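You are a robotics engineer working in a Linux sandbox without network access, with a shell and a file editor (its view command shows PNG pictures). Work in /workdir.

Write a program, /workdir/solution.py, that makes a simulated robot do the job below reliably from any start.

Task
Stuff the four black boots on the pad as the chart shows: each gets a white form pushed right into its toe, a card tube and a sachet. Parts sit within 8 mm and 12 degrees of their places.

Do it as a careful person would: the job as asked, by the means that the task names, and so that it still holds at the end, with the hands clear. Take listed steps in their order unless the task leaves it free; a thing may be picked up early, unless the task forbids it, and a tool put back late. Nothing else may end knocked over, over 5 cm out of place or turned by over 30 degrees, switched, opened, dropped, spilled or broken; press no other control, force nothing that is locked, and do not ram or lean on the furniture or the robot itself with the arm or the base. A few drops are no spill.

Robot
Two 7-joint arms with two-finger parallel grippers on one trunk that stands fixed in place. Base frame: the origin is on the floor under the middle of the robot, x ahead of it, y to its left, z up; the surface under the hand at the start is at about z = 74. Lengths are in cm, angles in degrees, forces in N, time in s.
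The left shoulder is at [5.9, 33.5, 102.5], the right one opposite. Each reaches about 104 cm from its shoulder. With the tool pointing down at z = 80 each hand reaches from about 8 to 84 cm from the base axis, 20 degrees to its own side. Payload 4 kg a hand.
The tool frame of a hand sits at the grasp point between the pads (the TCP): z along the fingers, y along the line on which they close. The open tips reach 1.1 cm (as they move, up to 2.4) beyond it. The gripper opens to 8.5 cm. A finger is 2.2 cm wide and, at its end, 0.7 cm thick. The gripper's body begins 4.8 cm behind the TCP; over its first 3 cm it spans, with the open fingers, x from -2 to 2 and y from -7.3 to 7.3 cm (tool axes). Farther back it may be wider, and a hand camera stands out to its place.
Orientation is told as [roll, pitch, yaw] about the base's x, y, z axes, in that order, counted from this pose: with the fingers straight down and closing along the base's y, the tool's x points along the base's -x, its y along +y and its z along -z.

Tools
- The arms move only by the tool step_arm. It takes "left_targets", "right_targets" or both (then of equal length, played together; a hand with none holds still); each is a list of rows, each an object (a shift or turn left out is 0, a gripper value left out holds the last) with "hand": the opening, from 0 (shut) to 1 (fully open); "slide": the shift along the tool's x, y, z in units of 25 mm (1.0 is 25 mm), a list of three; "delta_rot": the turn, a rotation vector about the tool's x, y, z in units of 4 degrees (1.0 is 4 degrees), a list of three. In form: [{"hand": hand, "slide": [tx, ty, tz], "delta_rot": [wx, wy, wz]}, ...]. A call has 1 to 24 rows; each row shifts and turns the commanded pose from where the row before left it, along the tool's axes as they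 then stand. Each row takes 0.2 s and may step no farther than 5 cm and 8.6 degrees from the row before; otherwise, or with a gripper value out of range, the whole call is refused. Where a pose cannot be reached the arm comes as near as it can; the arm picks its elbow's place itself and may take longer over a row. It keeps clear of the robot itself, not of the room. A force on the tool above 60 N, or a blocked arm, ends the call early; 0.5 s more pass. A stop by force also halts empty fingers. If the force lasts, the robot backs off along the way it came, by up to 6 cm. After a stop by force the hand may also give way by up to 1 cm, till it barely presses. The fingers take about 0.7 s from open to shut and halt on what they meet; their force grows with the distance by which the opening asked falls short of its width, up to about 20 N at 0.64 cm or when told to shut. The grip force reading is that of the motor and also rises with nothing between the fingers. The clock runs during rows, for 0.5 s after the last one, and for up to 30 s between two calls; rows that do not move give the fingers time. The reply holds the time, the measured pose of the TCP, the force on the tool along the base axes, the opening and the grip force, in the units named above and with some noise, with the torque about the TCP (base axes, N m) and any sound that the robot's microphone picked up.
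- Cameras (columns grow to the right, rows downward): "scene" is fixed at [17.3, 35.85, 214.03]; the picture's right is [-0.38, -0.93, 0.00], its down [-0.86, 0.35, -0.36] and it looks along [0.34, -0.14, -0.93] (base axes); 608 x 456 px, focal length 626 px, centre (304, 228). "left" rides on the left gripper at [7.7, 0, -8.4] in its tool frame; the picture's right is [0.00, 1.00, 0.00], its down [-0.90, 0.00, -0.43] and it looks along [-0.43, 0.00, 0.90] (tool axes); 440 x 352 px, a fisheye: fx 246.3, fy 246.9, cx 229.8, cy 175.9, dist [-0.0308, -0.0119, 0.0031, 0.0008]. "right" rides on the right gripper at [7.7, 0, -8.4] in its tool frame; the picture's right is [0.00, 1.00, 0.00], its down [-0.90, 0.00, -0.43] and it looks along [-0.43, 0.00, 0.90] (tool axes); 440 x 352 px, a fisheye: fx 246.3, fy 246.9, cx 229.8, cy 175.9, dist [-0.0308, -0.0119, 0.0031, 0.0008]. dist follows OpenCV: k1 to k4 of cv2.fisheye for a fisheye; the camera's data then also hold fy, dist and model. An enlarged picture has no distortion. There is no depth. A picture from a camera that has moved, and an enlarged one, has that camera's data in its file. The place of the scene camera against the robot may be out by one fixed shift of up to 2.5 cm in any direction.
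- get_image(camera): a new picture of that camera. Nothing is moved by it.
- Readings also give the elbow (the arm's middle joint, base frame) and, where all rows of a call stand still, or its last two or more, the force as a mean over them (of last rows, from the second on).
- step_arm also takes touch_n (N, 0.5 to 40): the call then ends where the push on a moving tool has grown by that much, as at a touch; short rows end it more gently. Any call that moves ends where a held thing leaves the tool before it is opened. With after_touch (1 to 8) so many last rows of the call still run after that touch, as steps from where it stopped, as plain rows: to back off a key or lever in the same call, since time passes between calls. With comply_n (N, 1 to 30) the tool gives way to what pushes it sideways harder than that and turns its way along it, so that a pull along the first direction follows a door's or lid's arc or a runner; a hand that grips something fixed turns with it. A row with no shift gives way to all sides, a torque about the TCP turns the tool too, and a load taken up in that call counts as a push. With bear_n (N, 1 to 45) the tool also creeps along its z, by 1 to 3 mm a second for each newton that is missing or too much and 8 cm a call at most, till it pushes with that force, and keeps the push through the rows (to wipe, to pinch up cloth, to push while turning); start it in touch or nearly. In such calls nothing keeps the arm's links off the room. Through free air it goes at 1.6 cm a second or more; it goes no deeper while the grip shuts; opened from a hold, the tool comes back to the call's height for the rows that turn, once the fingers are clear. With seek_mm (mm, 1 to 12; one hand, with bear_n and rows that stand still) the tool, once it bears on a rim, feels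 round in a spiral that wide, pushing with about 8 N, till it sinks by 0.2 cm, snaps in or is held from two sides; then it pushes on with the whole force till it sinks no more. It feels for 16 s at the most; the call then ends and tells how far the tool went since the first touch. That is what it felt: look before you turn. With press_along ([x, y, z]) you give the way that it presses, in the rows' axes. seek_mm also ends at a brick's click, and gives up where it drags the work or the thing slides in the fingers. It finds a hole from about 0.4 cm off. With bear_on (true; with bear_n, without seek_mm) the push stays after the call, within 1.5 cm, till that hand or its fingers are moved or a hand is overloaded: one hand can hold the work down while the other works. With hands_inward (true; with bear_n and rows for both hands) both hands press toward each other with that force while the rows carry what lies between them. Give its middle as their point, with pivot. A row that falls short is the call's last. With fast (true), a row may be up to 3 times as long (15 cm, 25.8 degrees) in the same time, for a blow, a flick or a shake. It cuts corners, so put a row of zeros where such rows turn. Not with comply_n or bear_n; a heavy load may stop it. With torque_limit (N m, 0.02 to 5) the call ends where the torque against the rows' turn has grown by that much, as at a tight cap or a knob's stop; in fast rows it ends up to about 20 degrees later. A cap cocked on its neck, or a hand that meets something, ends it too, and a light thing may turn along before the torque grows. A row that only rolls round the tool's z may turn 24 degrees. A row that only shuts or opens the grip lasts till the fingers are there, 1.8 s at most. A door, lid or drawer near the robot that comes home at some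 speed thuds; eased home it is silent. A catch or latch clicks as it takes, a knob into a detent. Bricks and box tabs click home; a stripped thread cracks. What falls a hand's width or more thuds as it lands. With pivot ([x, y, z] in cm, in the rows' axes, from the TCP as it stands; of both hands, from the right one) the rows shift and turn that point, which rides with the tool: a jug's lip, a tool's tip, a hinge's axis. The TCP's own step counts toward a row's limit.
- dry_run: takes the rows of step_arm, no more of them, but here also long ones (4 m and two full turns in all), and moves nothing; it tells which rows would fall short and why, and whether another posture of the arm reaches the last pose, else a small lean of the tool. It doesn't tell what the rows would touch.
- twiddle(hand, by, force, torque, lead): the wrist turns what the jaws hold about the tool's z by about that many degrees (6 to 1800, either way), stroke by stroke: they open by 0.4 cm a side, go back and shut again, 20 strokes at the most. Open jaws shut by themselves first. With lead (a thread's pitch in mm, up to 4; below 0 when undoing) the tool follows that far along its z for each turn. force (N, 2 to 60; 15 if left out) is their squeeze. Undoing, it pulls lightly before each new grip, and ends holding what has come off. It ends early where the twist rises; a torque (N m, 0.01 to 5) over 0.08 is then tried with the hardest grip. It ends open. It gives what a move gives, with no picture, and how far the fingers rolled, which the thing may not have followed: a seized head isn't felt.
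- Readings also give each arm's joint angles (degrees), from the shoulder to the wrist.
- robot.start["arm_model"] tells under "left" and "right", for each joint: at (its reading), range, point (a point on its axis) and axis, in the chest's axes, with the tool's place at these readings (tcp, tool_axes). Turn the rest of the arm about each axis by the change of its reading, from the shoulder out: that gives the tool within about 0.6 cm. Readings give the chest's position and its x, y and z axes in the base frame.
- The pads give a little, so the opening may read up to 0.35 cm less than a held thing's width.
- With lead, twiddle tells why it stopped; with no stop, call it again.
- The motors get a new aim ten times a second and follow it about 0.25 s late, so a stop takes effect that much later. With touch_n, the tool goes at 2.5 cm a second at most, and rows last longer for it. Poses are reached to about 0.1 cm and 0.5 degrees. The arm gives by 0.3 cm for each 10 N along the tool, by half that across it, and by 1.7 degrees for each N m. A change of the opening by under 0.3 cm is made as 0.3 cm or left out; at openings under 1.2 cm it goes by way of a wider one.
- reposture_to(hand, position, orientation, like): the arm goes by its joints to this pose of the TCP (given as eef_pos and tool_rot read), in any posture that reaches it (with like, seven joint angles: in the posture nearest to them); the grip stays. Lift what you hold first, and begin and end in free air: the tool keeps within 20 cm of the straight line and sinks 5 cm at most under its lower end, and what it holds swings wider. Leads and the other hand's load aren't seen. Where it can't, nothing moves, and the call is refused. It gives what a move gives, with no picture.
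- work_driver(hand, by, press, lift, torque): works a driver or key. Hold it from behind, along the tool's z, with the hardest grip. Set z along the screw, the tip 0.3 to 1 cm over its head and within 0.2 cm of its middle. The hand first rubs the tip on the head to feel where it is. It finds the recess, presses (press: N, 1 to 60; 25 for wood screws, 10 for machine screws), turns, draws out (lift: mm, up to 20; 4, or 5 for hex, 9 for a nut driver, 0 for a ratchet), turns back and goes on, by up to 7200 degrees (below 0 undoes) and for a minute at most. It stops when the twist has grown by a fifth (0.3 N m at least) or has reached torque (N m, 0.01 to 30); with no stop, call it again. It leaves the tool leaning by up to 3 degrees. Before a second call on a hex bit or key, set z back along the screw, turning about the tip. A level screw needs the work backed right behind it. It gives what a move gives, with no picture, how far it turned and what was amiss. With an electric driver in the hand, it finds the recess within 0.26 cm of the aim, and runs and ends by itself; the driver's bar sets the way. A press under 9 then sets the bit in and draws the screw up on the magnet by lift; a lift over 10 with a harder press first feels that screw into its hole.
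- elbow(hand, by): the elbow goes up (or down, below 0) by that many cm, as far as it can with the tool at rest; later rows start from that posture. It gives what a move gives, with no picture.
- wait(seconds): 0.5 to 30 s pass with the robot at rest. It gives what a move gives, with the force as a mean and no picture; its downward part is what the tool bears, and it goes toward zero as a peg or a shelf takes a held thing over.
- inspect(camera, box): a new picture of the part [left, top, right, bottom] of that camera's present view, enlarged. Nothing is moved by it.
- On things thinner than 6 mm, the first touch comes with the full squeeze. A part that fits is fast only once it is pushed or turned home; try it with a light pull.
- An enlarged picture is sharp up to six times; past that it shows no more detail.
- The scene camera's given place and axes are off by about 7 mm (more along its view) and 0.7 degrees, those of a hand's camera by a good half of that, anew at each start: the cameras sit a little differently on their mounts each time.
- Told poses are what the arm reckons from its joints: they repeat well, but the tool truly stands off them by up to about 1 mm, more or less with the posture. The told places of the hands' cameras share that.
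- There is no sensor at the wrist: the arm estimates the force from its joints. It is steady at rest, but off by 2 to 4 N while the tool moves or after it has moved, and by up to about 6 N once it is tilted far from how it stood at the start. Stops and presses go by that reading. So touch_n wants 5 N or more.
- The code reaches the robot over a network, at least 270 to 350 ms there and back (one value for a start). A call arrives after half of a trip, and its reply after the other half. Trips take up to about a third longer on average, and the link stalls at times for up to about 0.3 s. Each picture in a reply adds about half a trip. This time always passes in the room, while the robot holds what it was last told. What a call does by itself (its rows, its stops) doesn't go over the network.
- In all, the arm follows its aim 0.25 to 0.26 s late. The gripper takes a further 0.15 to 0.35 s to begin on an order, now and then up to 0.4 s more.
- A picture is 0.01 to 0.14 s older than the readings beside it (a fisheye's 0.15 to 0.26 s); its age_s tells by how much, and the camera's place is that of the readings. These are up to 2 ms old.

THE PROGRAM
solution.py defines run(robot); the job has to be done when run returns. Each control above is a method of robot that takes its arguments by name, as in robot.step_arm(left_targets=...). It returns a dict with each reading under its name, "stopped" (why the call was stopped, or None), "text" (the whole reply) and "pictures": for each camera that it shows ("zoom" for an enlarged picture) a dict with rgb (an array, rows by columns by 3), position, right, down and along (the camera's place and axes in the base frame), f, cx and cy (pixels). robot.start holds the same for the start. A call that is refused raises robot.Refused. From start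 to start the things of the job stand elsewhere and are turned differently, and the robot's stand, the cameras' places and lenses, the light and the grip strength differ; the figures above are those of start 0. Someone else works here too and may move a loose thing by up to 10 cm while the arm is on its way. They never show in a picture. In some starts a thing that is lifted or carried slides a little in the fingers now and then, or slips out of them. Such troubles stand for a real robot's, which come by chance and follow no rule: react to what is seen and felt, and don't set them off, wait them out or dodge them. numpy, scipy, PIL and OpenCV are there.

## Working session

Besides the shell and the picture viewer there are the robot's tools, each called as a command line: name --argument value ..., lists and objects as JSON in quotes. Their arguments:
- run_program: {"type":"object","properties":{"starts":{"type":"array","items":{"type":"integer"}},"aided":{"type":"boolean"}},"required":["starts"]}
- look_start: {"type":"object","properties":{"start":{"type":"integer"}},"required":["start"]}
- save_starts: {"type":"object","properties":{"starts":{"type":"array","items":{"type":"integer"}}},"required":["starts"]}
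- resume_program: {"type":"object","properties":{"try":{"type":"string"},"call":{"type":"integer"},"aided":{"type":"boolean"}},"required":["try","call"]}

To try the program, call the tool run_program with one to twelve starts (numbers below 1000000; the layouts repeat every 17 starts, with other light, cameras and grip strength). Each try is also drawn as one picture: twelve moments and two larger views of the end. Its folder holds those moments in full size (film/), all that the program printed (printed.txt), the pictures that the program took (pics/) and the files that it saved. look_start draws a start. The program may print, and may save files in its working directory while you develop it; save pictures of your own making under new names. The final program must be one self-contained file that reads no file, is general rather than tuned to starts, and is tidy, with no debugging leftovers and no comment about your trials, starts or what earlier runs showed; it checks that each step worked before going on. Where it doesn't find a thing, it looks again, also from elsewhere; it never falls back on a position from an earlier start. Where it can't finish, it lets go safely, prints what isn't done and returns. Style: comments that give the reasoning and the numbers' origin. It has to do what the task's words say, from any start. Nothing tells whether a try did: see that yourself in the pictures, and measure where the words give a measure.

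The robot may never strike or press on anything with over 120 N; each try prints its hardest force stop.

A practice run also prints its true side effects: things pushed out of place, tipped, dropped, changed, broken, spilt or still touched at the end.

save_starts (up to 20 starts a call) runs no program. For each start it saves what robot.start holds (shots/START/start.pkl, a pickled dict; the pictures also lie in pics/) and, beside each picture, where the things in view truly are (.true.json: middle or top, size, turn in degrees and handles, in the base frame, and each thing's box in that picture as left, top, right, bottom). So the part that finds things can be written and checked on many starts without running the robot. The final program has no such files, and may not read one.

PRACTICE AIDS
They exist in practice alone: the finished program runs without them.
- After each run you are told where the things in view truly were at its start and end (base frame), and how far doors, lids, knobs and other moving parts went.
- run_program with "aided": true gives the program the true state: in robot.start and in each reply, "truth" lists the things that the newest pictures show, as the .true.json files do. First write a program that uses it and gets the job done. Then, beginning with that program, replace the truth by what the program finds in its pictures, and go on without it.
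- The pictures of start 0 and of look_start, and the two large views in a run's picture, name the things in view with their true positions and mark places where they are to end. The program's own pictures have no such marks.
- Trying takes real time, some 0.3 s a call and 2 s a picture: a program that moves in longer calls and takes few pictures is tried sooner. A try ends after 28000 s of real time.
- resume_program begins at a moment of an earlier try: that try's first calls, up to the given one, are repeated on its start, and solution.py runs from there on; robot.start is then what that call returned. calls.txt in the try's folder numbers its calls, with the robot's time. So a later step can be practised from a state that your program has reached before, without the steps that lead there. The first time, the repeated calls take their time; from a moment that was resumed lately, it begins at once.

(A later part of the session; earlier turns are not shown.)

run_program --starts '[1,7,12]' --aided true

```text
start 1: the program ran to its end; ended at 518 s after 247 calls; force stops 0; side effects: none; picture: runs/051_start1/film.png
truly, at the start (base frame, cm): marked boot pad middle [53.9, 26.7, 74.2], turned -91.0 degrees; left black boot middle [54.0, 44.9, 84.2], turned -1.0 degrees; right black boot middle [53.9, 33.7, 84.2], turned -1.0 degrees; left black boot middle [53.7, 19.7, 84.2], turned -1.0 degrees; right black boot middle [53.6, 8.5, 84.2], turned -1.0 degrees; white shoe form middle [41.8, 58.9, 78.9], turned -2.0 degrees; card tube middle [49.7, -7.9, 82.0], turned -117.0 degrees; silica gel sachet middle [35.8, -7.7, 77.1], turned -92.0 degrees; white shoe form middle [41.2, 73.1, 78.9], turned -19.0 degrees; card tube middle [70.1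, -25.4, 82.0], turned -46.0 degrees; silica gel sachet middle [35.5, -14.9, 77.1], turned -92.0 degrees; white shoe form middle [62.5, 58.8, 78.9], turned 1.0 degrees; card tube middle [72.5, -12.2, 82.0], turned 126.0 degrees; silica gel sachet middle [40.7, -7.9, 77.1], turned -92.0 degrees; white shoe form middle [64.9, 69.8, 78.9], turned 19.0 degrees; card tube middle [61.5, -8.0, 82.0], turned -68.0 degrees
truly, at the end (base frame, cm): marked boot pad middle [53.9, 26.7, 74.2], turned -91.0 degrees; left black boot middle [54.0, 44.9, 84.2], turned -1.0 degrees; right black boot middle [53.9, 33.7, 84.2], turned 0.0 degrees; left black boot middle [53.7, 19.7, 84.2], turned -1.0 degrees; right black boot middle [53.6, 8.5, 84.2], turned 0.0 degrees; white shoe form middle [58.1, 44.7, 81.4], turned -1.0 degrees; card tube middle [49.7, -7.9, 82.0], turned -117.0 degrees; silica gel sachet middle [35.8, -7.7, 77.1], turned -92.0 degrees; white shoe form middle [57.5, 8.5, 81.4], turned 0.0 degrees; card tube middle [70.1, -25.4, 82.0], turned -46.0 degrees; silica gel sachet middle [35.5, -14.9, 77.1], turned -92.0 degrees; white shoe form middle [47.7, 17.7, 86.1], turned -69.0 degrees; card tube middle [72.5, -12.2, 82.0], turned 126.0 degrees; silica gel sachet middle [40.7, -7.9, 77.1], turned -92.0 degrees; white shoe form middle [57.9, 33.6, 81.4], turned 2.0 degrees; card tube middle [61.5, -8.0, 82.0], turned -68.0 degrees
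[169] Trouble: what sticks in the boot cannot be made out.
[176] Trouble: what sticks in the boot cannot be made out.
[183] Trouble: what sticks in the boot cannot be made out.
[190] Trouble: what sticks in the boot cannot be made out.
[197] Trouble: what sticks in the boot cannot be made out.
cpu 54 calls 247 t 516.9

start 7: the program ran to its end; ended at 538 s after 269 calls; force stops 0; side effects: none; picture: runs/051_start7/film.png
truly, at the start (base frame, cm): marked boot pad middle [59.5, 17.1, 74.2], turned -90.0 degrees; left black boot middle [59.3, 35.3, 84.2], turned 0.0 degrees; right black boot middle [59.4, 24.1, 84.2], turned 0.0 degrees; left black boot middle [59.5, 10.1, 84.2], turned 0.0 degrees; right black boot middle [59.6, -1.1, 84.2], turned 0.0 degrees; white shoe form middle [51.3, 48.3, 78.9], turned 1.0 degrees; card tube middle [72.6, -15.3, 82.0], turned -163.0 degrees; silica gel sachet middle [48.0, -18.3, 77.1], turned -76.0 degrees; white shoe form middle [52.1, 58.5, 78.9], turned -7.0 degrees; card tube middle [63.0, -28.2, 82.0], turned -94.0 degrees; silica gel sachet middle [49.8, -25.2, 77.1], turned -76.0 degrees; white shoe form middle [71.7, 47.2, 78.9], turned 0.0 degrees; card tube middle [83.2, -11.9, 82.0], turned 82.0 degrees; silica gel sachet middle [52.8, -17.0, 77.1], turned -76.0 degrees; white shoe form middle [72.8, 61.0, 78.9], turned 6.0 degrees; card tube middle [82.4, -20.7, 82.0], turned -158.0 degrees
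truly, at the end (base frame, cm): marked boot pad middle [59.5, 17.1, 74.2], turned -90.0 degrees; left black boot middle [59.3, 35.3, 84.2], turned 0.0 degrees; right black boot middle [59.4, 24.1, 84.2], turned 0.0 degrees; left black boot middle [59.6, 10.0, 84.2], turned 1.0 degrees; right black boot middle [59.6, -1.1, 84.2], turned 0.0 degrees; white shoe form middle [63.1, 35.3, 81.4], turned 1.0 degrees; card tube middle [72.6, -15.3, 82.0], turned -163.0 degrees; silica gel sachet middle [48.0, -18.3, 77.1], turned -76.0 degrees; white shoe form middle [63.6, 24.2, 81.4], turned 3.0 degrees; card tube middle [63.0, -28.2, 82.0], turned -94.0 degrees; silica gel sachet middle [49.8, -25.2, 77.1], turned -76.0 degrees; white shoe form middle [63.7, 10.0, 81.4], turned -1.0 degrees; card tube middle [83.2, -11.9, 82.0], turned 82.0 degrees; silica gel sachet middle [52.8, -17.0, 77.1], turned -76.0 degrees; white shoe form middle [56.3, -0.9, 87.0], turned 71.0 degrees; card tube middle [82.4, -20.7, 82.0], turned -158.0 degrees
[131] Trouble: the hand met something.
[225] Trouble: the boot is not between the fingers.
[237] Trouble: the boot was not seen from above.
[247] Trouble: the boot was not seen from above.
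[257] Trouble: the boot was not seen from above.
[267] Trouble: the boot was not seen from above.
cpu 62 calls 269 t 537.6

start 12: the program ran to its end; ended at 564 s after 259 calls; force stops 0; side effects: none; picture: runs/051_start12/film.png
truly, at the start (base frame, cm): marked boot pad middle [46.1, 12.3, 74.2], turned -90.0 degrees; left black boot middle [46.0, 30.5, 84.2], turned 0.0 degrees; right black boot middle [46.0, 19.3, 84.2], turned 0.0 degrees; left black boot middle [46.0, 5.3, 84.2], turned 0.0 degrees; right black boot middle [46.1, -5.9, 84.2], turned 0.0 degrees; white shoe form middle [37.4, 42.6, 78.9], turned 1.0 degrees; card tube middle [58.8, -21.5, 82.0], turned -115.0 degrees; silica gel sachet middle [35.0, -19.7, 77.1], turned -99.0 degrees; white shoe form middle [35.8, 54.9, 78.9], turned -16.0 degrees; card tube middle [48.9, -27.8, 82.0], turned -29.0 degrees; silica gel sachet middle [33.8, -26.8, 77.1], turned -99.0 degrees; white shoe form middle [55.4, 43.0, 78.9], turned 3.0 degrees; card tube middle [74.2, -15.1, 82.0], turned 80.0 degrees; silica gel sachet middle [39.9, -20.5, 77.1], turned -99.0 degrees; white shoe form middle [60.1, 55.6, 78.9], turned -8.0 degrees; card tube middle [55.2, -37.5, 82.0], turned -30.0 degrees
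truly, at the end (base frame, cm): marked boot pad middle [46.2, 12.3, 74.2], turned -90.0 degrees; left black boot middle [46.1, 30.4, 84.2], turned 1.0 degrees; right black boot middle [46.1, 19.3, 84.2], turned 0.0 degrees; left black boot middle [46.1, 5.3, 84.2], turned 0.0 degrees; right black boot middle [46.0, -5.8, 84.2], turned -1.0 degrees; white shoe form middle [49.9, 19.2, 81.4], turned 1.0 degrees; card tube middle [58.8, -21.5, 82.0], turned -115.0 degrees; silica gel sachet middle [35.0, -19.7, 77.1], turned -99.0 degrees; white shoe form middle [50.0, 30.4, 81.4], turned 0.0 degrees; card tube middle [48.9, -27.8, 82.0], turned -29.0 degrees; silica gel sachet middle [33.8, -26.8, 77.1], turned -99.0 degrees; white shoe form middle [50.0, 5.3, 81.4], turned 0.0 degrees; card tube middle [74.2, -15.1, 82.0], turned 80.0 degrees; silica gel sachet middle [39.9, -20.5, 77.1], turned -99.0 degrees; white shoe form middle [50.0, -5.9, 81.4], turned 0.0 degrees; card tube middle [55.2, -37.5, 82.0], turned -30.0 degrees
cpu 58 calls 259 t 562.3
```

```bash
cd /workdir; for d in $(ls -d runs/* | tail -3); do echo $d; grep -h "LETGO\|STATE\|STUCK\|tongue\|FAILED\|PRINT\|RESULT\|stopped\|PUTBACK\|took" $d/log.txt | cut -c1-130; done
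```

```text
runs/051_start1
[75] took form left gap 0.67 tilt 61
[81] LETGO 7.8
[88] STUCK 0.80 true 38 est 41 err [ 0.07 -0.2  -0.13] top -0.2
[93] took form left gap 0.67 tilt 31
[99] tongue -9.12
[108] tongue -4.07
[108] RESULT True
[108] STATE [ 4.07 -0.17 81.4 ] yaw 0 tilt 3 [75.9, 86.8]
[116] took form left gap 0.67 tilt 65
[122] LETGO 6.5
[129] STUCK 0.83 true 51 est 55 err [ 0.04  0.25 -0.13] top -0.2
[134] took form left gap 0.67 tilt 27
[140] tongue -9.36
[149] tongue -4.17
[149] RESULT True
[149] STATE [ 3.88 -0.01 81.4 ] yaw 2 tilt 3 [75.9, 86.8]
[157] took form left gap 0.67 tilt 65
[162] LETGO 0.5
[169] PRINT Trouble: what sticks in the boot cannot be made out.
[176] PRINT Trouble: what sticks in the boot cannot be made out.
[183] PRINT Trouble: what sticks in the boot cannot be made out.
[190] PRINT Trouble: what sticks in the boot cannot be made out.
[197] PRINT Trouble: what sticks in the boot cannot be made out.
[198] RESULT False
[198] STATE [-6.06 -2.23 86.1 ] yaw -69 tilt 80 [77.3, 94.8]
[206] took form left gap 0.67 tilt 56
[212] LETGO 2.0
[225] STUCK 0.58 true 62 est 66 err [-0.42  0.12  0.07] top -0.1
[230] took form left gap 0.71 tilt 27
[237] tongue -9.32
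[246] tongue -4.18
[246] RESULT True
[246] STATE [-5.93  9.22 86.1 ] yaw -69 tilt 80 [77.3, 94.8]
runs/051_start12
[80] took form left gap 0.69 tilt 61
[85] LETGO 0.5
[92] STUCK 0.73 true 75 est 80 err [-0.34 -0.33 -0.09] top -0.3
[97] took form left gap 0.72 tilt 34
[104] tongue -9.12
[107] form_step.push_form stopped: stopped in row 15 (left hand): the force on the tool changed by as much as was asked; the 
[113] tongue -4.16
[113] RESULT True
[113] STATE [ 3.85  0.08 81.4 ] yaw 0 tilt 3 [76.0, 86.8]
[121] took form left gap 0.69 tilt 61
[127] LETGO 7.1
[134] STUCK 0.82 true 44 est 45 err [ 0.48  0.1  -0.09] top -0.3
[139] took form left gap 0.69 tilt 25
[145] tongue -9.3
[154] tongue -4.31
[154] RESULT True
[154] STATE [ 3.74  0.01 81.4 ] yaw 1 tilt 3 [76.0, 86.8]
[162] took form left gap 0.69 tilt 60
[168] LETGO 8.9
[172] tongue -9.79
[181] tongue -4.25
[181] RESULT True
[181] STATE [ 3.88 -0.01 81.4 ] yaw 0 tilt 3 [76.0, 86.8]
[189] took form left gap 0.69 tilt 60
[195] LETGO 2.8
[205] STUCK 0.82 true 91 est 101 err [-0.4   0.23 -0.16] top -1.1
[214] took form left gap 0.93 tilt 49
[215] unstick_form.lead_form stopped: stopped in row 17 (left hand): the force on the tool changed by as much as was asked; the 
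[216] unstick_form.lead_form stopped: stopped in row 4 (left hand): the force on the tool changed by as much as was asked; the c
[228] take.grip stopped: stopped in row 1 (left hand): the held thing left the tool; the commanded pose is now the 
[229] took boot left gap 1.17 tilt 1
[232] PUTBACK
[238] STUCK 0.82 true 51 est 55 err [-0.02  0.29 -0.05] top -0.2
[243] took form left gap 0.69 tilt 32
[249] tongue -8.85
[252] form_step.push_form stopped: stopped in row 15 (left hand): the force on the tool changed by as much as was asked; the 
[258] tongue -4.14
[258] RESULT True
[258] STATE [ 3.89 -0.06 81.4 ] yaw 0 tilt 3 [76.0, 86.8]
runs/051_start7
[75] took form left gap 0.67 tilt 60
[81] LETGO 6.4
[88] STUCK 0.84 true 52 est 57 err [-0.04 -0.36 -0.19] top -0.3
[93] took form left gap 0.73 tilt 30
[99] tongue -9.02
[108] tongue -4.28
[108] RESULT True
[108] STATE [ 3.74  0.16 81.4 ] yaw 1 tilt 3 [76.0, 86.8]
[116] took form left gap 0.67 tilt 64
[121] LETGO 4.0
[128] STUCK 0.82 true 74 est 91 err [-1.14 -0.3  -0.47] top -1.4
[131] unstick_form.take stopped: stopped in row 8 (left hand): the force on the tool changed by as much as was asked; the c
[131] PRINT Trouble: the hand met something.
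[139] STUCK 0.86 true 74 est 76 err [-0.21  0.02  0.1 ] top 0.0
[144] took form left gap 0.67 tilt 33
[150] tongue -8.63
[159] tongue -4.07
[159] RESULT True
[159] STATE [ 4.08  0.08 81.4 ] yaw 2 tilt 4 [75.9, 86.9]
[167] took form left gap 0.67 tilt 65
[173] LETGO 7.5
[180] STUCK 0.84 true 40 est 44 err [ 0.02  0.1  -0.16] top -0.2
[185] took form left gap 0.67 tilt 30
[191] tongue -8.87
[200] tongue -4.1
[200] RESULT True
[200] STATE [ 4.01 -0.18 81.4 ] yaw -2 tilt 3 [75.9, 86.8]
[208] took form left gap 0.67 tilt 65
[213] LETGO 0.4
[225] PRINT Trouble: the boot is not between the fingers.
[237] PRINT Trouble: the boot was not seen from above.
[247] PRINT Trouble: the boot was not seen from above.
[257] PRINT Trouble: the boot was not seen from above.
[267] PRINT Trouble: the boot was not seen from above.
[268] RESULT False
[268] STATE [-6.69  2.86 81.4 ] yaw 5 tilt 3 [76.0, 86.8]
```

```bash
cd /workdir && ls && cat build.sh && wc -l src/*.py && cat src/h_job.py
```

```text
__pycache__
aided.py
ba.py
build.sh
cands.pkl
cases.pkl
cl.npz
dev.py
drops.py
ds.py
ed1.py
ed2.py
edlib.py
exp1.py
exp2.py
exp3.py
fallback1.py
fallback2.py
final.py
final44.py
flat.pkl
formS.npy
formfit.py
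formfit2.py
formfit3.py
formfit4.py
formp.npy
geo.py
grid.py
lay.py
lg.sh
lib.py
mont.py
moved.py
pics
plan1.py
plan2.py
plan3.py
plan4.py
ps.py
racks.pkl
reach.py
rec.py
rect.py
rect2.py
ribs.npy
runs
sdf.npy
shapefit.py
shots
sift.pkl
solution.py
src
src_old17
src_old27
src_old30
src_old36
src_old44
src_old45
start0
steep.pkl
stub.py
t.py
t1.py
t10.py
t11.py
t12.py
t13.py
t14.py
t15.py
t16.py
t17.py
t18.py
t19.py
t2.py
t20.py
t21.py
t22.py
t23.py
t24.py
t25.py
t26.py
t27.py
t28.py
t29.py
t3.py
t30.py
t31.py
t32.py
t33.py
t34.py
t35.py
t36.py
t37.py
t38.py
t39.py
t4.py
t40.py
t41.py
t42.py
t43.py
t44.py
t45.py
t46.py
t47.py
t48.py
t49.py
t5.py
t50.py
t51.py
t52.py
t53.py
t54.py
t55.py
t56.py
t57.py
t58.py
t59.py
t6.py
t60.py
t61.py
t62.py
t63.py
t7.py
t8.py
t9.py
tabfit.py
v
vis.py
zooms.pkl
zs.py
#!/bin/sh
cd /workdir; cat src/[a-z]_*.py > final.py
    8 src/a_a_doc.py
  129 src/a_base.py
  223 src/b_arm.py
  317 src/d_view.py
  136 src/e_shapes.py
  232 src/f_things.py
   49 src/g_grips.py
  579 src/h_job.py
 1673 total


# ---------------------------------------------------------------- the job

# The way of a form down the shaft, for Boot.form_at: steep past the mouth, then flattening under the instep.
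WAY_IN = [(-10, 104, 58), (-10, 98, 64), (-9.5, 96, 64), (-8.6, 94, 64), (-7.7, 92, 64), (-7.3, 90, 64),
          (-7.0, 88.6, 63), (-6.5, 86.9, 56), (-5.9, 85, 44), (-5, 83, 32), (-4.3, 82, 26)]
HOME = -4.55  # the tongue's edge is at -3.75 when the form's tip is hard against the toe; 8 mm less will do


def lower(stations, M):
    """The stations that a form at this pose still has to pass."""
    return [(x, z, pitch) for x, z, pitch in stations if z < put(M, FORM_FOOT)[2]] or stations[-1:]


class Job:
    """The forms lie left of the pad, the tubes and the sachets' rack right of it, and the chart stands behind it."""

    def __init__(self, robot):
        self.arms = self.left, self.right = Arm(robot, "left"), Arm(robot, "right")
        self.working = self.left
        self.views = {}  # each arm's first look round
        self.boots, self.loose, self.pad = [], [], None
        self.wall = 90  # the x of the wall behind the table, until the pad tells more
        self.sought = None  # the loose thing that is being fetched
        self.tried = []  # the arms and grips that the present step has tried
        self.mishaps = Trouble, robot.Refused

    # ------------------------------------------------------------ getting about

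    def columns(self, but=None):
        """Everything that is known to stand on the table."""
        things = self.boots + [boot.tube for boot in self.boots if boot.tube] + self.loose
        # The chart leans back from 22 cm behind the pad's middle, 26 cm high.
        chart = [] if self.pad is None else [(*put(self.pad, (24 + d, y, 0))[:2], 3, 80 + 1.73 * d)
                                             for y in range(-20, 21, 5) for d in (0, 4, 8, 12)]
        return np.vstack([thing.columns() for thing in things if thing is not but] + [np.reshape(chart, (-1, 4))])

    def merit(self, arm, poses, gap, room, margin):
        """Above 0 if the arm reaches the poses with the hand this far from the room's columns; at best 6."""
        slack = arm.slack(poses).min()
        if slack < -3:
            return slack - 50
        return min(slack, 6) + 10 * min(0, clearance(poses, hand_points(gap), room, self.wall) - margin)

    def dislike(self, arm, grip):
        """A grip that has been tried in this step did not get it done, so another comes first."""
        return grip.dislike + 1.5 * self.tried.count((arm, id(grip)))

    def use(self, arm):
        """One arm works at a time; the other waits out at its own side."""
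        if arm is not self.working:
            self.working.park()
        self.working = arm
        return arm

    def look_from(self, stations):
        """A view from the first of the stations (arm, the tool's pose) that can be reached, or None."""
        room = self.columns()
        clear = ((arm, M) for arm, M in stations if self.merit(arm, [M], OPEN, room, 2.5) > 0)
        for arm, M in itertools.islice(clear, 3):
            if way := self.use(arm).finds_way(M, OPEN):
                require(arm.follow(way, OPEN), "the arm was stopped")
                return arm.look()

    def nearest_arms(self, target):
        return sorted(self.arms, key=lambda arm: (norm(target - arm.shoulder) > 75, arm is not self.working))

    def look_at(self, target, distance, arms=None):
        """A view from about that far above the target, or from as near to there as an arm gets."""
        def above(arm, more, tilt, turn):
            x, y, _ = target - arm.shoulder
            M = pointing(np.degrees(np.arctan2(y, x)) + turn, tilt)
            return arm, shift(*target + (distance + more) * Z - (M @ CAMERA)[:3, 3]) @ M

        arms = arms or self.nearest_arms(target)
        # With the tool tilted by 25.5 degrees the camera looks straight down.
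        ways = itertools.product(arms, (0, 4, 8), (25.5, 35, 45, 15), (0, 30, -30, 60, -60, 90, -90))
        view = self.look_from(above(*way) for way in ways) or self.look_from(
            (arm, arm.within_reach(above(arm, more, 40, 0)[1], 2)) for more in (8, 14) for arm in arms)
        require(view, f"no arm gets a view of {np.round(target)}")
        return view

    def look_aslant(self, target, distance, azimuth):
        """A view of the target toward about that azimuth, 25 to 35 degrees from straight down, or None."""
        def toward(arm, more, tilt, turn):
            M = pointing(azimuth + turn + 180 * (tilt < 25), tilt)
            return arm, shift(*target - put(M @ CAMERA, (distance + more) * Z)) @ M

        ways = itertools.product(self.nearest_arms(target), (0, 5), (60, -10, 52, 0), (0, 25, -25))
        return self.look_from(toward(*way) for way in ways)

    # ------------------------------------------------------------ finding things

    def survey(self, arm):
        """Six views of the arm's half of the table, turned all ways so that they also calibrate its camera."""
        self.use(arm)
        views = []
        for x, y, z, azimuth, tilt in ((48, 10, 112, -60, 15), (44, 16, 114, 0, 35), (48, 26, 112, 60, 20),
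                                       (58, 14, 108, -120, 5), (46, -4, 110, 20, 40), (52, 0, 110, 100, 10)):
            y = 22 + y if arm is self.left else -8 - y
            arm.travel(arm.within_reach(shift(x, y, z) @ pointing(azimuth * arm.outward, tilt)), OPEN)
            views.append(arm.look())
        arm.calibration = calibrate(views)
        for view in views:
            view.adjust(*arm.calibration)
        return views

    def take_stock(self):
        for arm in (self.right, self.left):
            self.views[arm] = self.views.get(arm) or self.survey(arm)
        left, right = self.views[self.left], self.views[self.right]
        elsewhere = list(itertools.product((45, 60), (20, 0, 40), [91]))
        while len(boots := spot(Boot, left + right, (57, 20), (28, 45))[:4]) < 4:
            require(elsewhere, "the four boots were not found")
            left.append(self.look_at(np.array(elsewhere.pop(0)), 25))
        self.boots = sorted(boots, key=lambda boot: -boot.pose[1, 3])
        x, y, _ = self.boots[0].pose[:3, 3] - self.boots[3].pose[:3, 3]
        self.pad = flat(*np.mean([boot.pose[:3, 3] for boot in self.boots], 0), np.degrees(np.arctan2(-x, y)))
        self.wall = self.pad[0, 3] + 44  # it stands 45 to 48 cm behind the pad's middle
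        for boot in self.boots[::-1]:
            self.inspect(boot)
            boot.mark = boot.pose
        self.loose = spot(Tube, right, (65, -15), (40, 40))[:4] + spot(Rack, right, (48, -15), (25, 28))[:1]
        left += [self.look_at(put(self.pad, (x, 38, 76)), 40, [self.left]) for x in (-12, 11)]
        self.loose += spot(Form, left, put(self.pad, (2, 38, 0)), (32, 22))[:4]
        for kind in (Form, Tube):  # one that is overlooked could be knocked over
            self.known(kind, 4)
        return True

    def at_hand(self, kind):
        return [thing for thing in self.loose if type(thing) is kind]

    def known(self, kind, count=1):
        """The loose things of a kind. For too few the table is searched, first where that kind is laid out."""
        side = 1 if kind is Form else -1
        for x, y in ((-12, 40), (14, 40), (36, 40), (-16, 10), (-16, -16), (-12, -40), (14, -40)):
            if len(self.at_hand(kind)) < count:
                self.rummage(put(self.pad, (x, side * y, 0)), kind)
        if not self.at_hand(kind):
            raise Lost(f"no {kind.__name__.lower()} was found")
        return self.at_hand(kind)

    def rummage(self, place, kind):
        """Look afresh, from above and three sides, for things of a kind within 16 cm of a place, however they lie."""
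        target = np.r_[place[:2], 77]
        self.use(min(self.arms, key=lambda arm: norm(target - arm.shoulder)))
        views = [self.look_at(target, 32)] + [self.look_aslant(target, 30, azimuth) for azimuth in (-100, 0, 100)]
        views = [view for view in views if view]
        for boot, i in itertools.product(self.boots, range(len(views))):
            if norm(boot.centre - views[i].eye) < norm(target - views[i].eye) - 5:
                views[i] = views[i].behind(put(boot.pose, MOUTH[:, 0]))
        found = list(filter(self.is_loose, spot(kind, views, place, (16, 16), kind.fallen)))
        self.loose = found + [old for old in self.loose if type(old) is not kind
                              or all(norm(old.centre - new.centre) > kind.apart for new in found)]
        return found

    def is_loose(self, find):
        """Whether a find can be a thing to take, and is not better known already."""
        def near(things, distance):
            return any(norm((find.centre - thing.centre)[:2]) < distance for thing in things)

        # The table begins 25 cm ahead at the nearest, and the next workplace on it 57 cm from the pad's middle.
        here = find.centre[0] > 25 and abs(put(inv(self.pad), find.centre)[1]) < 57
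        borne = put(find.pose, find.hull)[:, 2].min() < TABLE + 1.5 or near(self.at_hand(Rack), 10)
        racked = [sachet for sachet in self.at_hand(Sachet) if sachet.racked]
        return here and borne and not near(self.boots, 5) and not near(racked, 2)

    def inspect(self, boot, arms=None):
        """Look into a boot from straight above, and note where it stands."""
        for distance in (19, 25, 22):
            view = self.look_at(put(boot.pose, (-7.3, 0, 91)), distance, arms)
            if not boot.refit([view]):
                others = [other for other in self.boots if other is not boot]
                found = [new for new in spot(Boot, [view], boot.pose[:3, 3], (12, 12))
                         if all(norm(new.centre - other.centre) > 6 for other in others)]
                boot.pose = found[0].pose if found else boot.pose
            elif norm((view.eye - boot.centre)[:2]) < 2:
                boot.sharpen(view)
                return view
        raise Trouble("the boot was not seen from above")

    # ------------------------------------------------------------ taking and carrying

    def plan(self, things, grips, goals, rises, margin):
        """The best arm, thing and grip to bring a thing to one of the goals (dislike, pose), and the tool's pose there.

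        The hand has to get straight up by the rises at either end, and to pass the thing's neighbours by the margin.
        The thing's pose is changed to the equal one that suits the grip.
        """
        def best(arm, grip, gap, choices, rise, room, margin):
            tools = [(dislike, M, M @ grip.pose) for dislike, M in choices]
            return max([(self.merit(arm, [T, up(rise, T)], gap, room, margin) - dislike, M)
                        for dislike, M, T in tools if T[2, 2] < -0.3], key=first, default=(-99, None))

        plans = []
        for arm, grip in itertools.product(self.arms, grips):
            placing, goal = best(arm, grip, grip.release, goals, rises[1], self.columns(things[0]), 1)
            for thing in things if placing > -20 else ():
                alike = [(0, M) for M in thing.alike()]
                taking, M = best(arm, grip, grip.opening, alike, rises[0], self.columns(thing), margin)
                # Those nearest to the robot and the boots go first: they are in the way of the others.
                liking = thing.centre[1] / 20 - thing.centre[0] / 60 + 2 * (arm is self.working)
                worth = min(taking, 4) + min(placing, 5) + liking - self.dislike(arm, grip)
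                plans.append((worth, min(taking, placing), arm, thing, M, grip, goal))
        _, least, arm, thing, M, grip, goal = max(plans, key=first, default=(0, -99) + (None,) * 5)
        if least < -8:
            raise Lost(f"no arm gets at the {things[0].name}")
        thing.pose, thing.grip = M, grip
        return self.use(arm), thing, goal @ grip.pose

    def approach(self, arm, thing, station, landmark):
        """Go to the station (a function of the grasp's pose) and look at a landmark again, since it may be moved."""
        self.sought = thing
        self.tried.append((arm, id(thing.grip)))
        goal = thing.pose @ thing.grip.pose
        require(arm.travel(station(goal), thing.grip.opening, [goal, up(8, goal)]), "the arm was stopped")
        if landmark:
            self.find_again(landmark, arm.look())
            require(arm.move(station(thing.pose @ thing.grip.pose), step=1), "the arm was stopped")

    def find_again(self, thing, view):
        """Follow a loose thing, with what stands in it, to where the view shows it. If it is gone, it is forgotten."""
        group = [(other, inv(thing.pose) @ other.pose) for other in self.loose
                 if other is thing or type(thing) is Rack and type(other) is Sachet and other.racked]
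        # Where it is expected a weaker match will do. The second fit follows one that lay at the first one's limit.
        if not all(thing.refit([view], 1.2, 0.75) for _ in range(2)):
            self.sought = thing
            self.loose = [other for other in self.loose if other not in dict(group)]
            raise Trouble(f"the {thing.name} is not where it was")
        for other, within in group:
            other.pose = thing.pose @ within

    def take(self, arm, thing, lift):
        grip = thing.grip
        self.loose = [other for other in self.loose if other is not thing]
        require(arm.move(thing.pose @ grip.pose, step=0.6, touch_n=8), "the hand met something")
        arm.grip(grip.squeeze)
        require(grip.widths[0] < arm.gap < grip.widths[1], f"the {thing.name} is not between the fingers")
        arm.load, thing.in_hand, thing.taken_at = thing, inv(grip.pose), arm.aim
< truncated lines 384-449 >
...------------------------------------ steps 1 and 2: the form

    def form_step(self, boot):
        view = self.inspect(boot, [self.left])
        if not self.on_mark(boot):
            return False
        if boot.is_choked(view):
            self.unstick_form(boot, view)
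        elif (x := boot.tongue(view)) is None:
            self.bring_form(boot)
        elif x < HOME:
            self.push_form(boot, x)
        else:
            return True

    def bring_form(self, boot):
        arm, way = self.left, [boot.form_at(*station) for station in WAY_IN]

        def merit(form, grip):
            M = form.pose @ grip.pose
            poses = [M @ shift(z=-back) for back in (0, 3, 6, 10)] + [up(4, M), up(11, M)]
            inside = arm.slack([F @ grip.pose for F in way[1:]]).min()
            taking = self.merit(arm, poses, grip.opening, self.columns(form), 1.5)
            return min(taking, inside, 4) - self.dislike(arm, grip) - form.centre[0] / 50  # the nearest goes first

        forms = self.known(Form)
        choices = [(merit(form, grip), form, grip) for form in forms if form.upright for grip in TONGUE_GRIPS]
        best, form, grip = max(choices, key=first, default=(-99, forms[0], None))
        if best < -12:
            return self.right_form(form)
        form.grip = grip
        self.approach(self.use(arm), form, lambda M: M @ shift(z=-10), form)
        self.take(arm, form, 6)
        self.carry(arm, arm.travel(arm.within_reach(way[0] @ grip.pose), then=[F @ grip.pose for F in way[1:]]))
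        self.check_hold(arm, boot, (0.15, 0, 0, 0, 5, 0), 0)
        self.carry(arm, arm.move(way[1] @ inv(form.in_hand), step=1.5))
        self.lead_form(arm, boot, WAY_IN[2:])

    def lead_form(self, arm, boot, stations):
        """Lead the held form down through the stations and let go. From the last of WAY_IN it slides on by itself."""
        form = arm.load
        for _ in range(2):  # the force estimate is rough, so a mere brush with the lining can end the first go
            way = [boot.form_at(*station) @ inv(form.in_hand) for station in lower(stations, arm.aim @ form.in_hand)]
            arrived = arm.move(*way, step=0.5, angle=3, touch_n=8)
            self.carry(arm, True)
            if arrived:
                break
        arm.let_go()
        arm.move(arm.aim @ shift(z=-3), up(3, arm.aim @ shift(z=-6)), step=0.8)

    def unstick_form(self, boot, view):
        """A form that slips or is let go early sticks in the shaft. It is taken again and led on."""
        arm = self.left
        form = boot.stuck_form([view, self.look_at(put(boot.pose, (-14, 0, 91)), 21, [arm])])
        rest = lower(WAY_IN, form.pose)

        def choice(grip, stations, room):
            M = form.pose @ grip.pose
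            poses = [M @ shift(z=-5), M] + [boot.form_at(*station) @ grip.pose for station in stations]
            return self.merit(arm, poses, grip.opening, room, 0.3) - self.dislike(arm, grip), grip, stations

        # A tongue that leans far out over the toe may be out of reach. The form is then first tipped back by a wall.
        best, form.grip, stations = max((choice(grip, rest, self.columns(boot)) for grip in TONGUE_GRIPS), key=first)
        if best < -2 and (steep := [(x, z, pitch) for x, z, pitch in rest if pitch > 50]):
            best, form.grip, stations = max((choice(grip, steep, self.columns()) for grip in WALL_GRIPS), key=first)
        require(best > -12, "the arm does not get at the form in the boot")
        self.tried.append((arm, id(form.grip)))
        goal = form.pose @ form.grip.pose
        require(arm.travel(goal @ shift(z=-5), 3.2, [goal]), "the arm was stopped")
        self.take(arm, form, 0)
        self.lead_form(arm, boot, stations)

    def right_form(self, form):
        """Take a form that has fallen over, or lies awkwardly, by its rear edge and set it on its feet, nose first."""
        room, takes = self.columns(form), []
        for arm, grip in itertools.product(self.arms, WALL_GRIPS):
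            poses = [form.pose @ grip.pose @ shift(z=-back) for back in (0, 3, 7)]
            taking = self.merit(arm, poses + [up(12, poses[0])], grip.opening, room, 0.8)
            takes.append((taking - self.dislike(arm, grip), arm, grip))
        # Places where the forms are laid out, those with the most room beside them first.
        places = [self.pad @ shift(x, y, TABLE) for x in range(-10, 15, 4) for y in range(32, 49, 4)]
        places.sort(key=lambda M: -clearance([up(5, M)], Form.hull, room + (0, 0, 0, 99), self.wall))
        # With its tip on the table it falls back on its feet from up to 67 degrees.
        goals = [(pitch / 8, M @ shift(7.9, 0, 0.8) @ spin(yaw * Z) @ spin(pitch * Y) @ shift(-7.9, 0, -0.5))
                 for M in places[:4] for yaw in (0, -20, 20) for pitch in (10, 20, 30, 40, 50)]
        plans = []
        for taking, arm, grip in sorted(takes, key=first)[-16:]:
            for dislike, M in goals:
                poses = [M @ grip.pose, up(8, M @ grip.pose), M @ grip.pose @ shift(z=-5)]
                placing = self.merit(arm, poses, 3.2, room, 1.5)
                plans.append((min(taking, 3) + min(placing, 3) - dislike, min(taking, placing), arm, grip, M))
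        _, least, arm, form.grip, M = max(plans, key=first)
        if least < -8:
            raise Lost("no arm gets at the form")
        self.approach(self.use(arm), form, lambda M: M @ shift(z=-7), form)
        self.take(arm, form, 8)
        goal = M @ form.grip.pose
        self.carry(arm, arm.travel(up(5, goal), then=[goal]))
        arm.move(goal, step=0.5, touch_n=7)
        arm.let_go(3.2)
        arm.move(arm.aim @ shift(z=-5), step=1)
        form.pose = M
        self.rummage(form.centre, Form)

    def push_form(self, boot, x):
        """The fingers go down behind the tongue, at x, and push it forward, leaning so as to clear the mouth.

        Their way is given as the x and z of their tips in the boot's frame, and their lean toward the toe.
        """
        arm = self.working
        if x > -10.1:
            gap, start = 0, max(x - 1.5, -10.9)
            lean = max(-21, 5.3 * (start + 6.3))
            way = [(start + 0.3, 95, 0.6 * lean), (start, 91, lean), (start, tongue_height(x) - 0.9, lean)]
            way += [(a, np.interp(a, (-10.5, -6.5, -4.9), (86.8, 85.5, 85.3)), min(9, 5.3 * (a + 6.2)))
                    for a in np.linspace(start + 0.8, -4.85, 5)]
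            way += [(-5.3, 85.8, 5), (-6, 95, 3)]
        else:  # It has rocked back and sticks in the heel, 1 cm from the wall. One finger fits in and draws it free.
            gap = 2.4
            way = [(-10.6, 95, -15), (-11.3, 91, -21), (-11.45, 86.1, -21),
                   (-10.5, 86.5, -21), (-9.5, 87.2, -18), (-9.8, 95, -10)]
        tip = shift(0, 0, tip_reach(gap))
        way = max(([boot.pose @ shift(a, 0, z) @ spin(-lean * Y) @ shift(gap / 2) @ spin(roll * Z) @ DOWN @ inv(tip)
                    for a, z, lean in way] for roll in (90, -90)), key=lambda poses: arm.slack(poses).min())
        require(arm.travel(way[0], gap, way[1:]), "the arm was stopped")
        arm.move(*way[1:3], step=0.6, touch_n=7)
        if arm.pose[2, 3] < way[2][2, 3] + 1.2:  # else the fingers have come down on something
            arm.move(*way[3:-2], step=0.4, angle=3)
            arm.move(way[-2], step=1)
        arm.move(way[-1], step=1)

    # ------------------------------------------------------------ step 3: the tube

    def tube_step(self, boot):
        boot.tube = boot.see_tube(self.inspect(boot))
        if not self.on_mark(boot):
            return False
        if boot.tube is None:
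            self.bring_tube(boot)
        elif norm((boot.tube.pose - boot.pose @ HEEL)[:2, 3]) > 0.45:
            self.shift_tube(boot)
        else:
            return True

    @staticmethod
    def heel_goals(boot):
        return [(0, boot.pose @ HEEL @ spin(yaw * Z)) for yaw in YAWS]

    def bring_tube(self, boot):
        arm, tube, place = self.plan(self.known(Tube), TUBE_GRIPS, self.heel_goals(boot), (12, 18), 0.8)
        self.approach(arm, tube, lambda M: up(5, M), tube)
        self.take(arm, tube, 4)
        aside = shift(*-6 * unit(place[:3, 0] * (1, 1, 0)))  # lets the camera see the boot's mouth past the tube
        self.carry(arm, arm.travel(arm.within_reach(aside @ up(19, place)), then=[up(18, place), place]))
        self.check_hold(arm, boot, (0.4, 0.15, 0.4, 0, 4, 0), 0.6)
        self.stand_tube(arm, boot, [18 * Z, 15 * Z])

    def shift_tube(self, boot, by_way_of=(0.2 * Z,)):
        """Lift the tube just off the insole and stand it on its place anew."""
        tube = boot.tube
        arm, _, place = self.plan([tube], TUBE_GRIPS, self.heel_goals(boot), (5, 5), 0.8)
        require(arm.travel(up(4, tube.pose @ tube.grip.pose), 7.5, [tube.pose @ tube.grip.pose]), "the arm was stopped")
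        self.take(arm, tube, 0.2)
        self.stand_tube(arm, boot, by_way_of)

    def stand_tube(self, arm, boot, by_way_of):
        """Put the held tube on the heel, after the given offsets from there."""
        held, goal = arm.aim @ arm.load.in_hand, boot.pose @ HEEL
        square = spin(np.degrees(np.cross(held[:3, 2], goal[:3, 2])))
        place = shift(*goal[:3, 3]) @ square @ shift(*-held[:3, 3]) @ arm.aim
        self.carry(arm, arm.move(*[shift(*offset) @ place for offset in by_way_of], step=1.5))
        arm.move(up(0.05, place), step=0.5, touch_n=7)
        self.carry(arm, arm.pose[2, 3] < place[2, 3] + 1.2)  # it may have slid down in the fingers by this much
        arm.let_go()
        arm.move(up(4, arm.aim), step=1.2)

    # ------------------------------------------------------------ step 4: the sachet

    def sachet_step(self, boot):
        if not self.tube_step(boot):
            return False
        zoom = self.working.zoom(put(boot.tube.pose, 4.5 * Z))
        if not boot.has_sachet(zoom):
            self.bring_sachet(boot)
        elif (aside := boot.sachet_lean(zoom)) is not None and boot.nudges < 4:
            self.right_sachet(boot, unit(aside))
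        else:
            high = boot.tube.pose[2, 3] > HEEL[2, 3] + 0.6
            boot.flaw = "its tube stands high" if high else None if aside is None else "its sachet leans"
            return True

    def right_sachet(self, boot, aside):
        """Stand up a sachet that leans on the wall, by moving the tube until its hollow takes one of the edges.

        The tube goes to and fro along the sachet's width, within its play in the boot. It rises as it goes, which
        keeps the sachet's corner from sticking and draws its top up.
        """
        boot.nudges += 1
        ahead = np.cross(aside, Z) * np.sign(np.cross(aside, Z) @ boot.pose[:3, 0])
        corners = [0.15 * Z, 0.95 * ahead + 2.8 * Z, 1.15 * ahead + 0.15 * Z, 0.4 * ahead + 0.15 * Z,
                   -0.15 * ahead + 2.8 * Z, -0.35 * ahead + 0.15 * Z, 0.15 * Z]
        self.shift_tube(boot, np.vstack([np.linspace(a, b, 10) for a, b in zip(corners, corners[1:])]))

    def bring_sachet(self, boot):
        if not self.at_hand(Sachet):
            rack = self.known(Rack)[0]
            view = self.look_at(rack.centre, 26, [self.right])
            self.find_again(rack, view)
            self.loose += rack.sachets(view)
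        # One that has been dropped comes last, when the others are out of its way.
        sachets = self.known(Sachet)
        sachets = [sachet for sachet in sachets if sachet.racked] or [max(sachets, key=lambda sachet: sachet.score)]
        lies = abs(sachets[0].pose[2, 1]) > 0.5
        # Let go with its width along the boot and its edge at the front wall, which slopes under it, it slides
        # down in the wall's hollow and stays upright. Held by its edges it goes less deep, and may have to lean.
        top = put(boot.tube.pose, TUBE_LONG * Z)
        ways = [(1.5, lean) for lean in (0, -8, -16)] if lies else [(2.5, 0)]
        goals = [(abs((yaw + 90) % 180 - 90) / 10 - lean / 4,
                  flat(*top, heading(boot.pose) + yaw) @ spin(lean * X) @ shift(z=-depth))
                 for yaw in YAWS for depth, lean in ways]
        arm, sachet, drop = self.plan(sachets, EDGE_GRIPS if lies else FACE_GRIPS, goals, (7, 7), 0.1)
        # On the way to its faces the camera sees only a sachet's edge, so the rack is the landmark.
        landmark = self.known(Rack)[0] if sachet.racked else sachet if lies else None
        self.approach(arm, sachet, lambda M: up(6, M), landmark)
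        self.take(arm, sachet, 6)
        self.carry(arm, arm.travel(up(5, drop), then=[drop]))
        tube = boot.see_tube(arm.look().behind(put(arm.pose @ sachet.in_hand, sachet.hull)))
        require(tube or drop[2, 2] > -cos(20), "the tube is not where it was")  # fingers that come aslant hide it
        drop = shift(*(put((tube or boot.tube).pose, TUBE_LONG * Z) - top) * (1, 1, 0)) @ drop
        self.carry(arm, arm.move(up(4.5, drop), step=1))
        self.carry(arm, arm.move(drop, shift(*0.14 * boot.pose[:3, 0]) @ drop, step=0.4, touch_n=6))
        arm.let_go()
        boot.served = True
        arm.move(up(5, arm.aim), step=1.5)

    # ------------------------------------------------------------ the whole

    def persist(self, step, *boot):
        """A step looks, and acts on what it sees. It is repeated until the look shows that it is done."""
        troubles, self.tried = 0, []
        for _ in range(14):
            self.sought = None
            try:
                if step(*boot):
                    return True
            except self.mishaps as trouble:
                print(f"Trouble: {trouble}.")
                troubles += 1
                with contextlib.suppress(*self.mishaps):
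                    self.recover()
                if troubles == 5 or isinstance(trouble, Lost):
                    break
        return False

    def run(self):
        undone = []
        if not self.persist(self.take_stock):
            undone.append("all of it: the boots were not found")
        boots = [] if undone else list(self.boots)
        # The sachets come twice: the second round is a last look at each boot, its tube and its sachet.
        for name, step, order in (("form", self.form_step, 1), ("tube", self.tube_step, 1),
                                  ("sachet", self.sachet_step, -1), ("last check", self.sachet_step, 1)):
            for boot in boots[::order]:
                if not self.persist(step, boot):
                    undone.append(f"boot {self.boots.index(boot) + 1} from the left, from the {name} on")
                    boots.remove(boot)
        undone += [f"boot {self.boots.index(boot) + 1} from the left, {boot.flaw}" for boot in boots if boot.flaw]
        with contextlib.suppress(*self.mishaps):
            self.working.park()
        print("Not done: " + "; ".join(undone) + "." if undone else "Done: each boot has its form, tube and sachet.")


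def run(robot):
    Job(robot).run()
```

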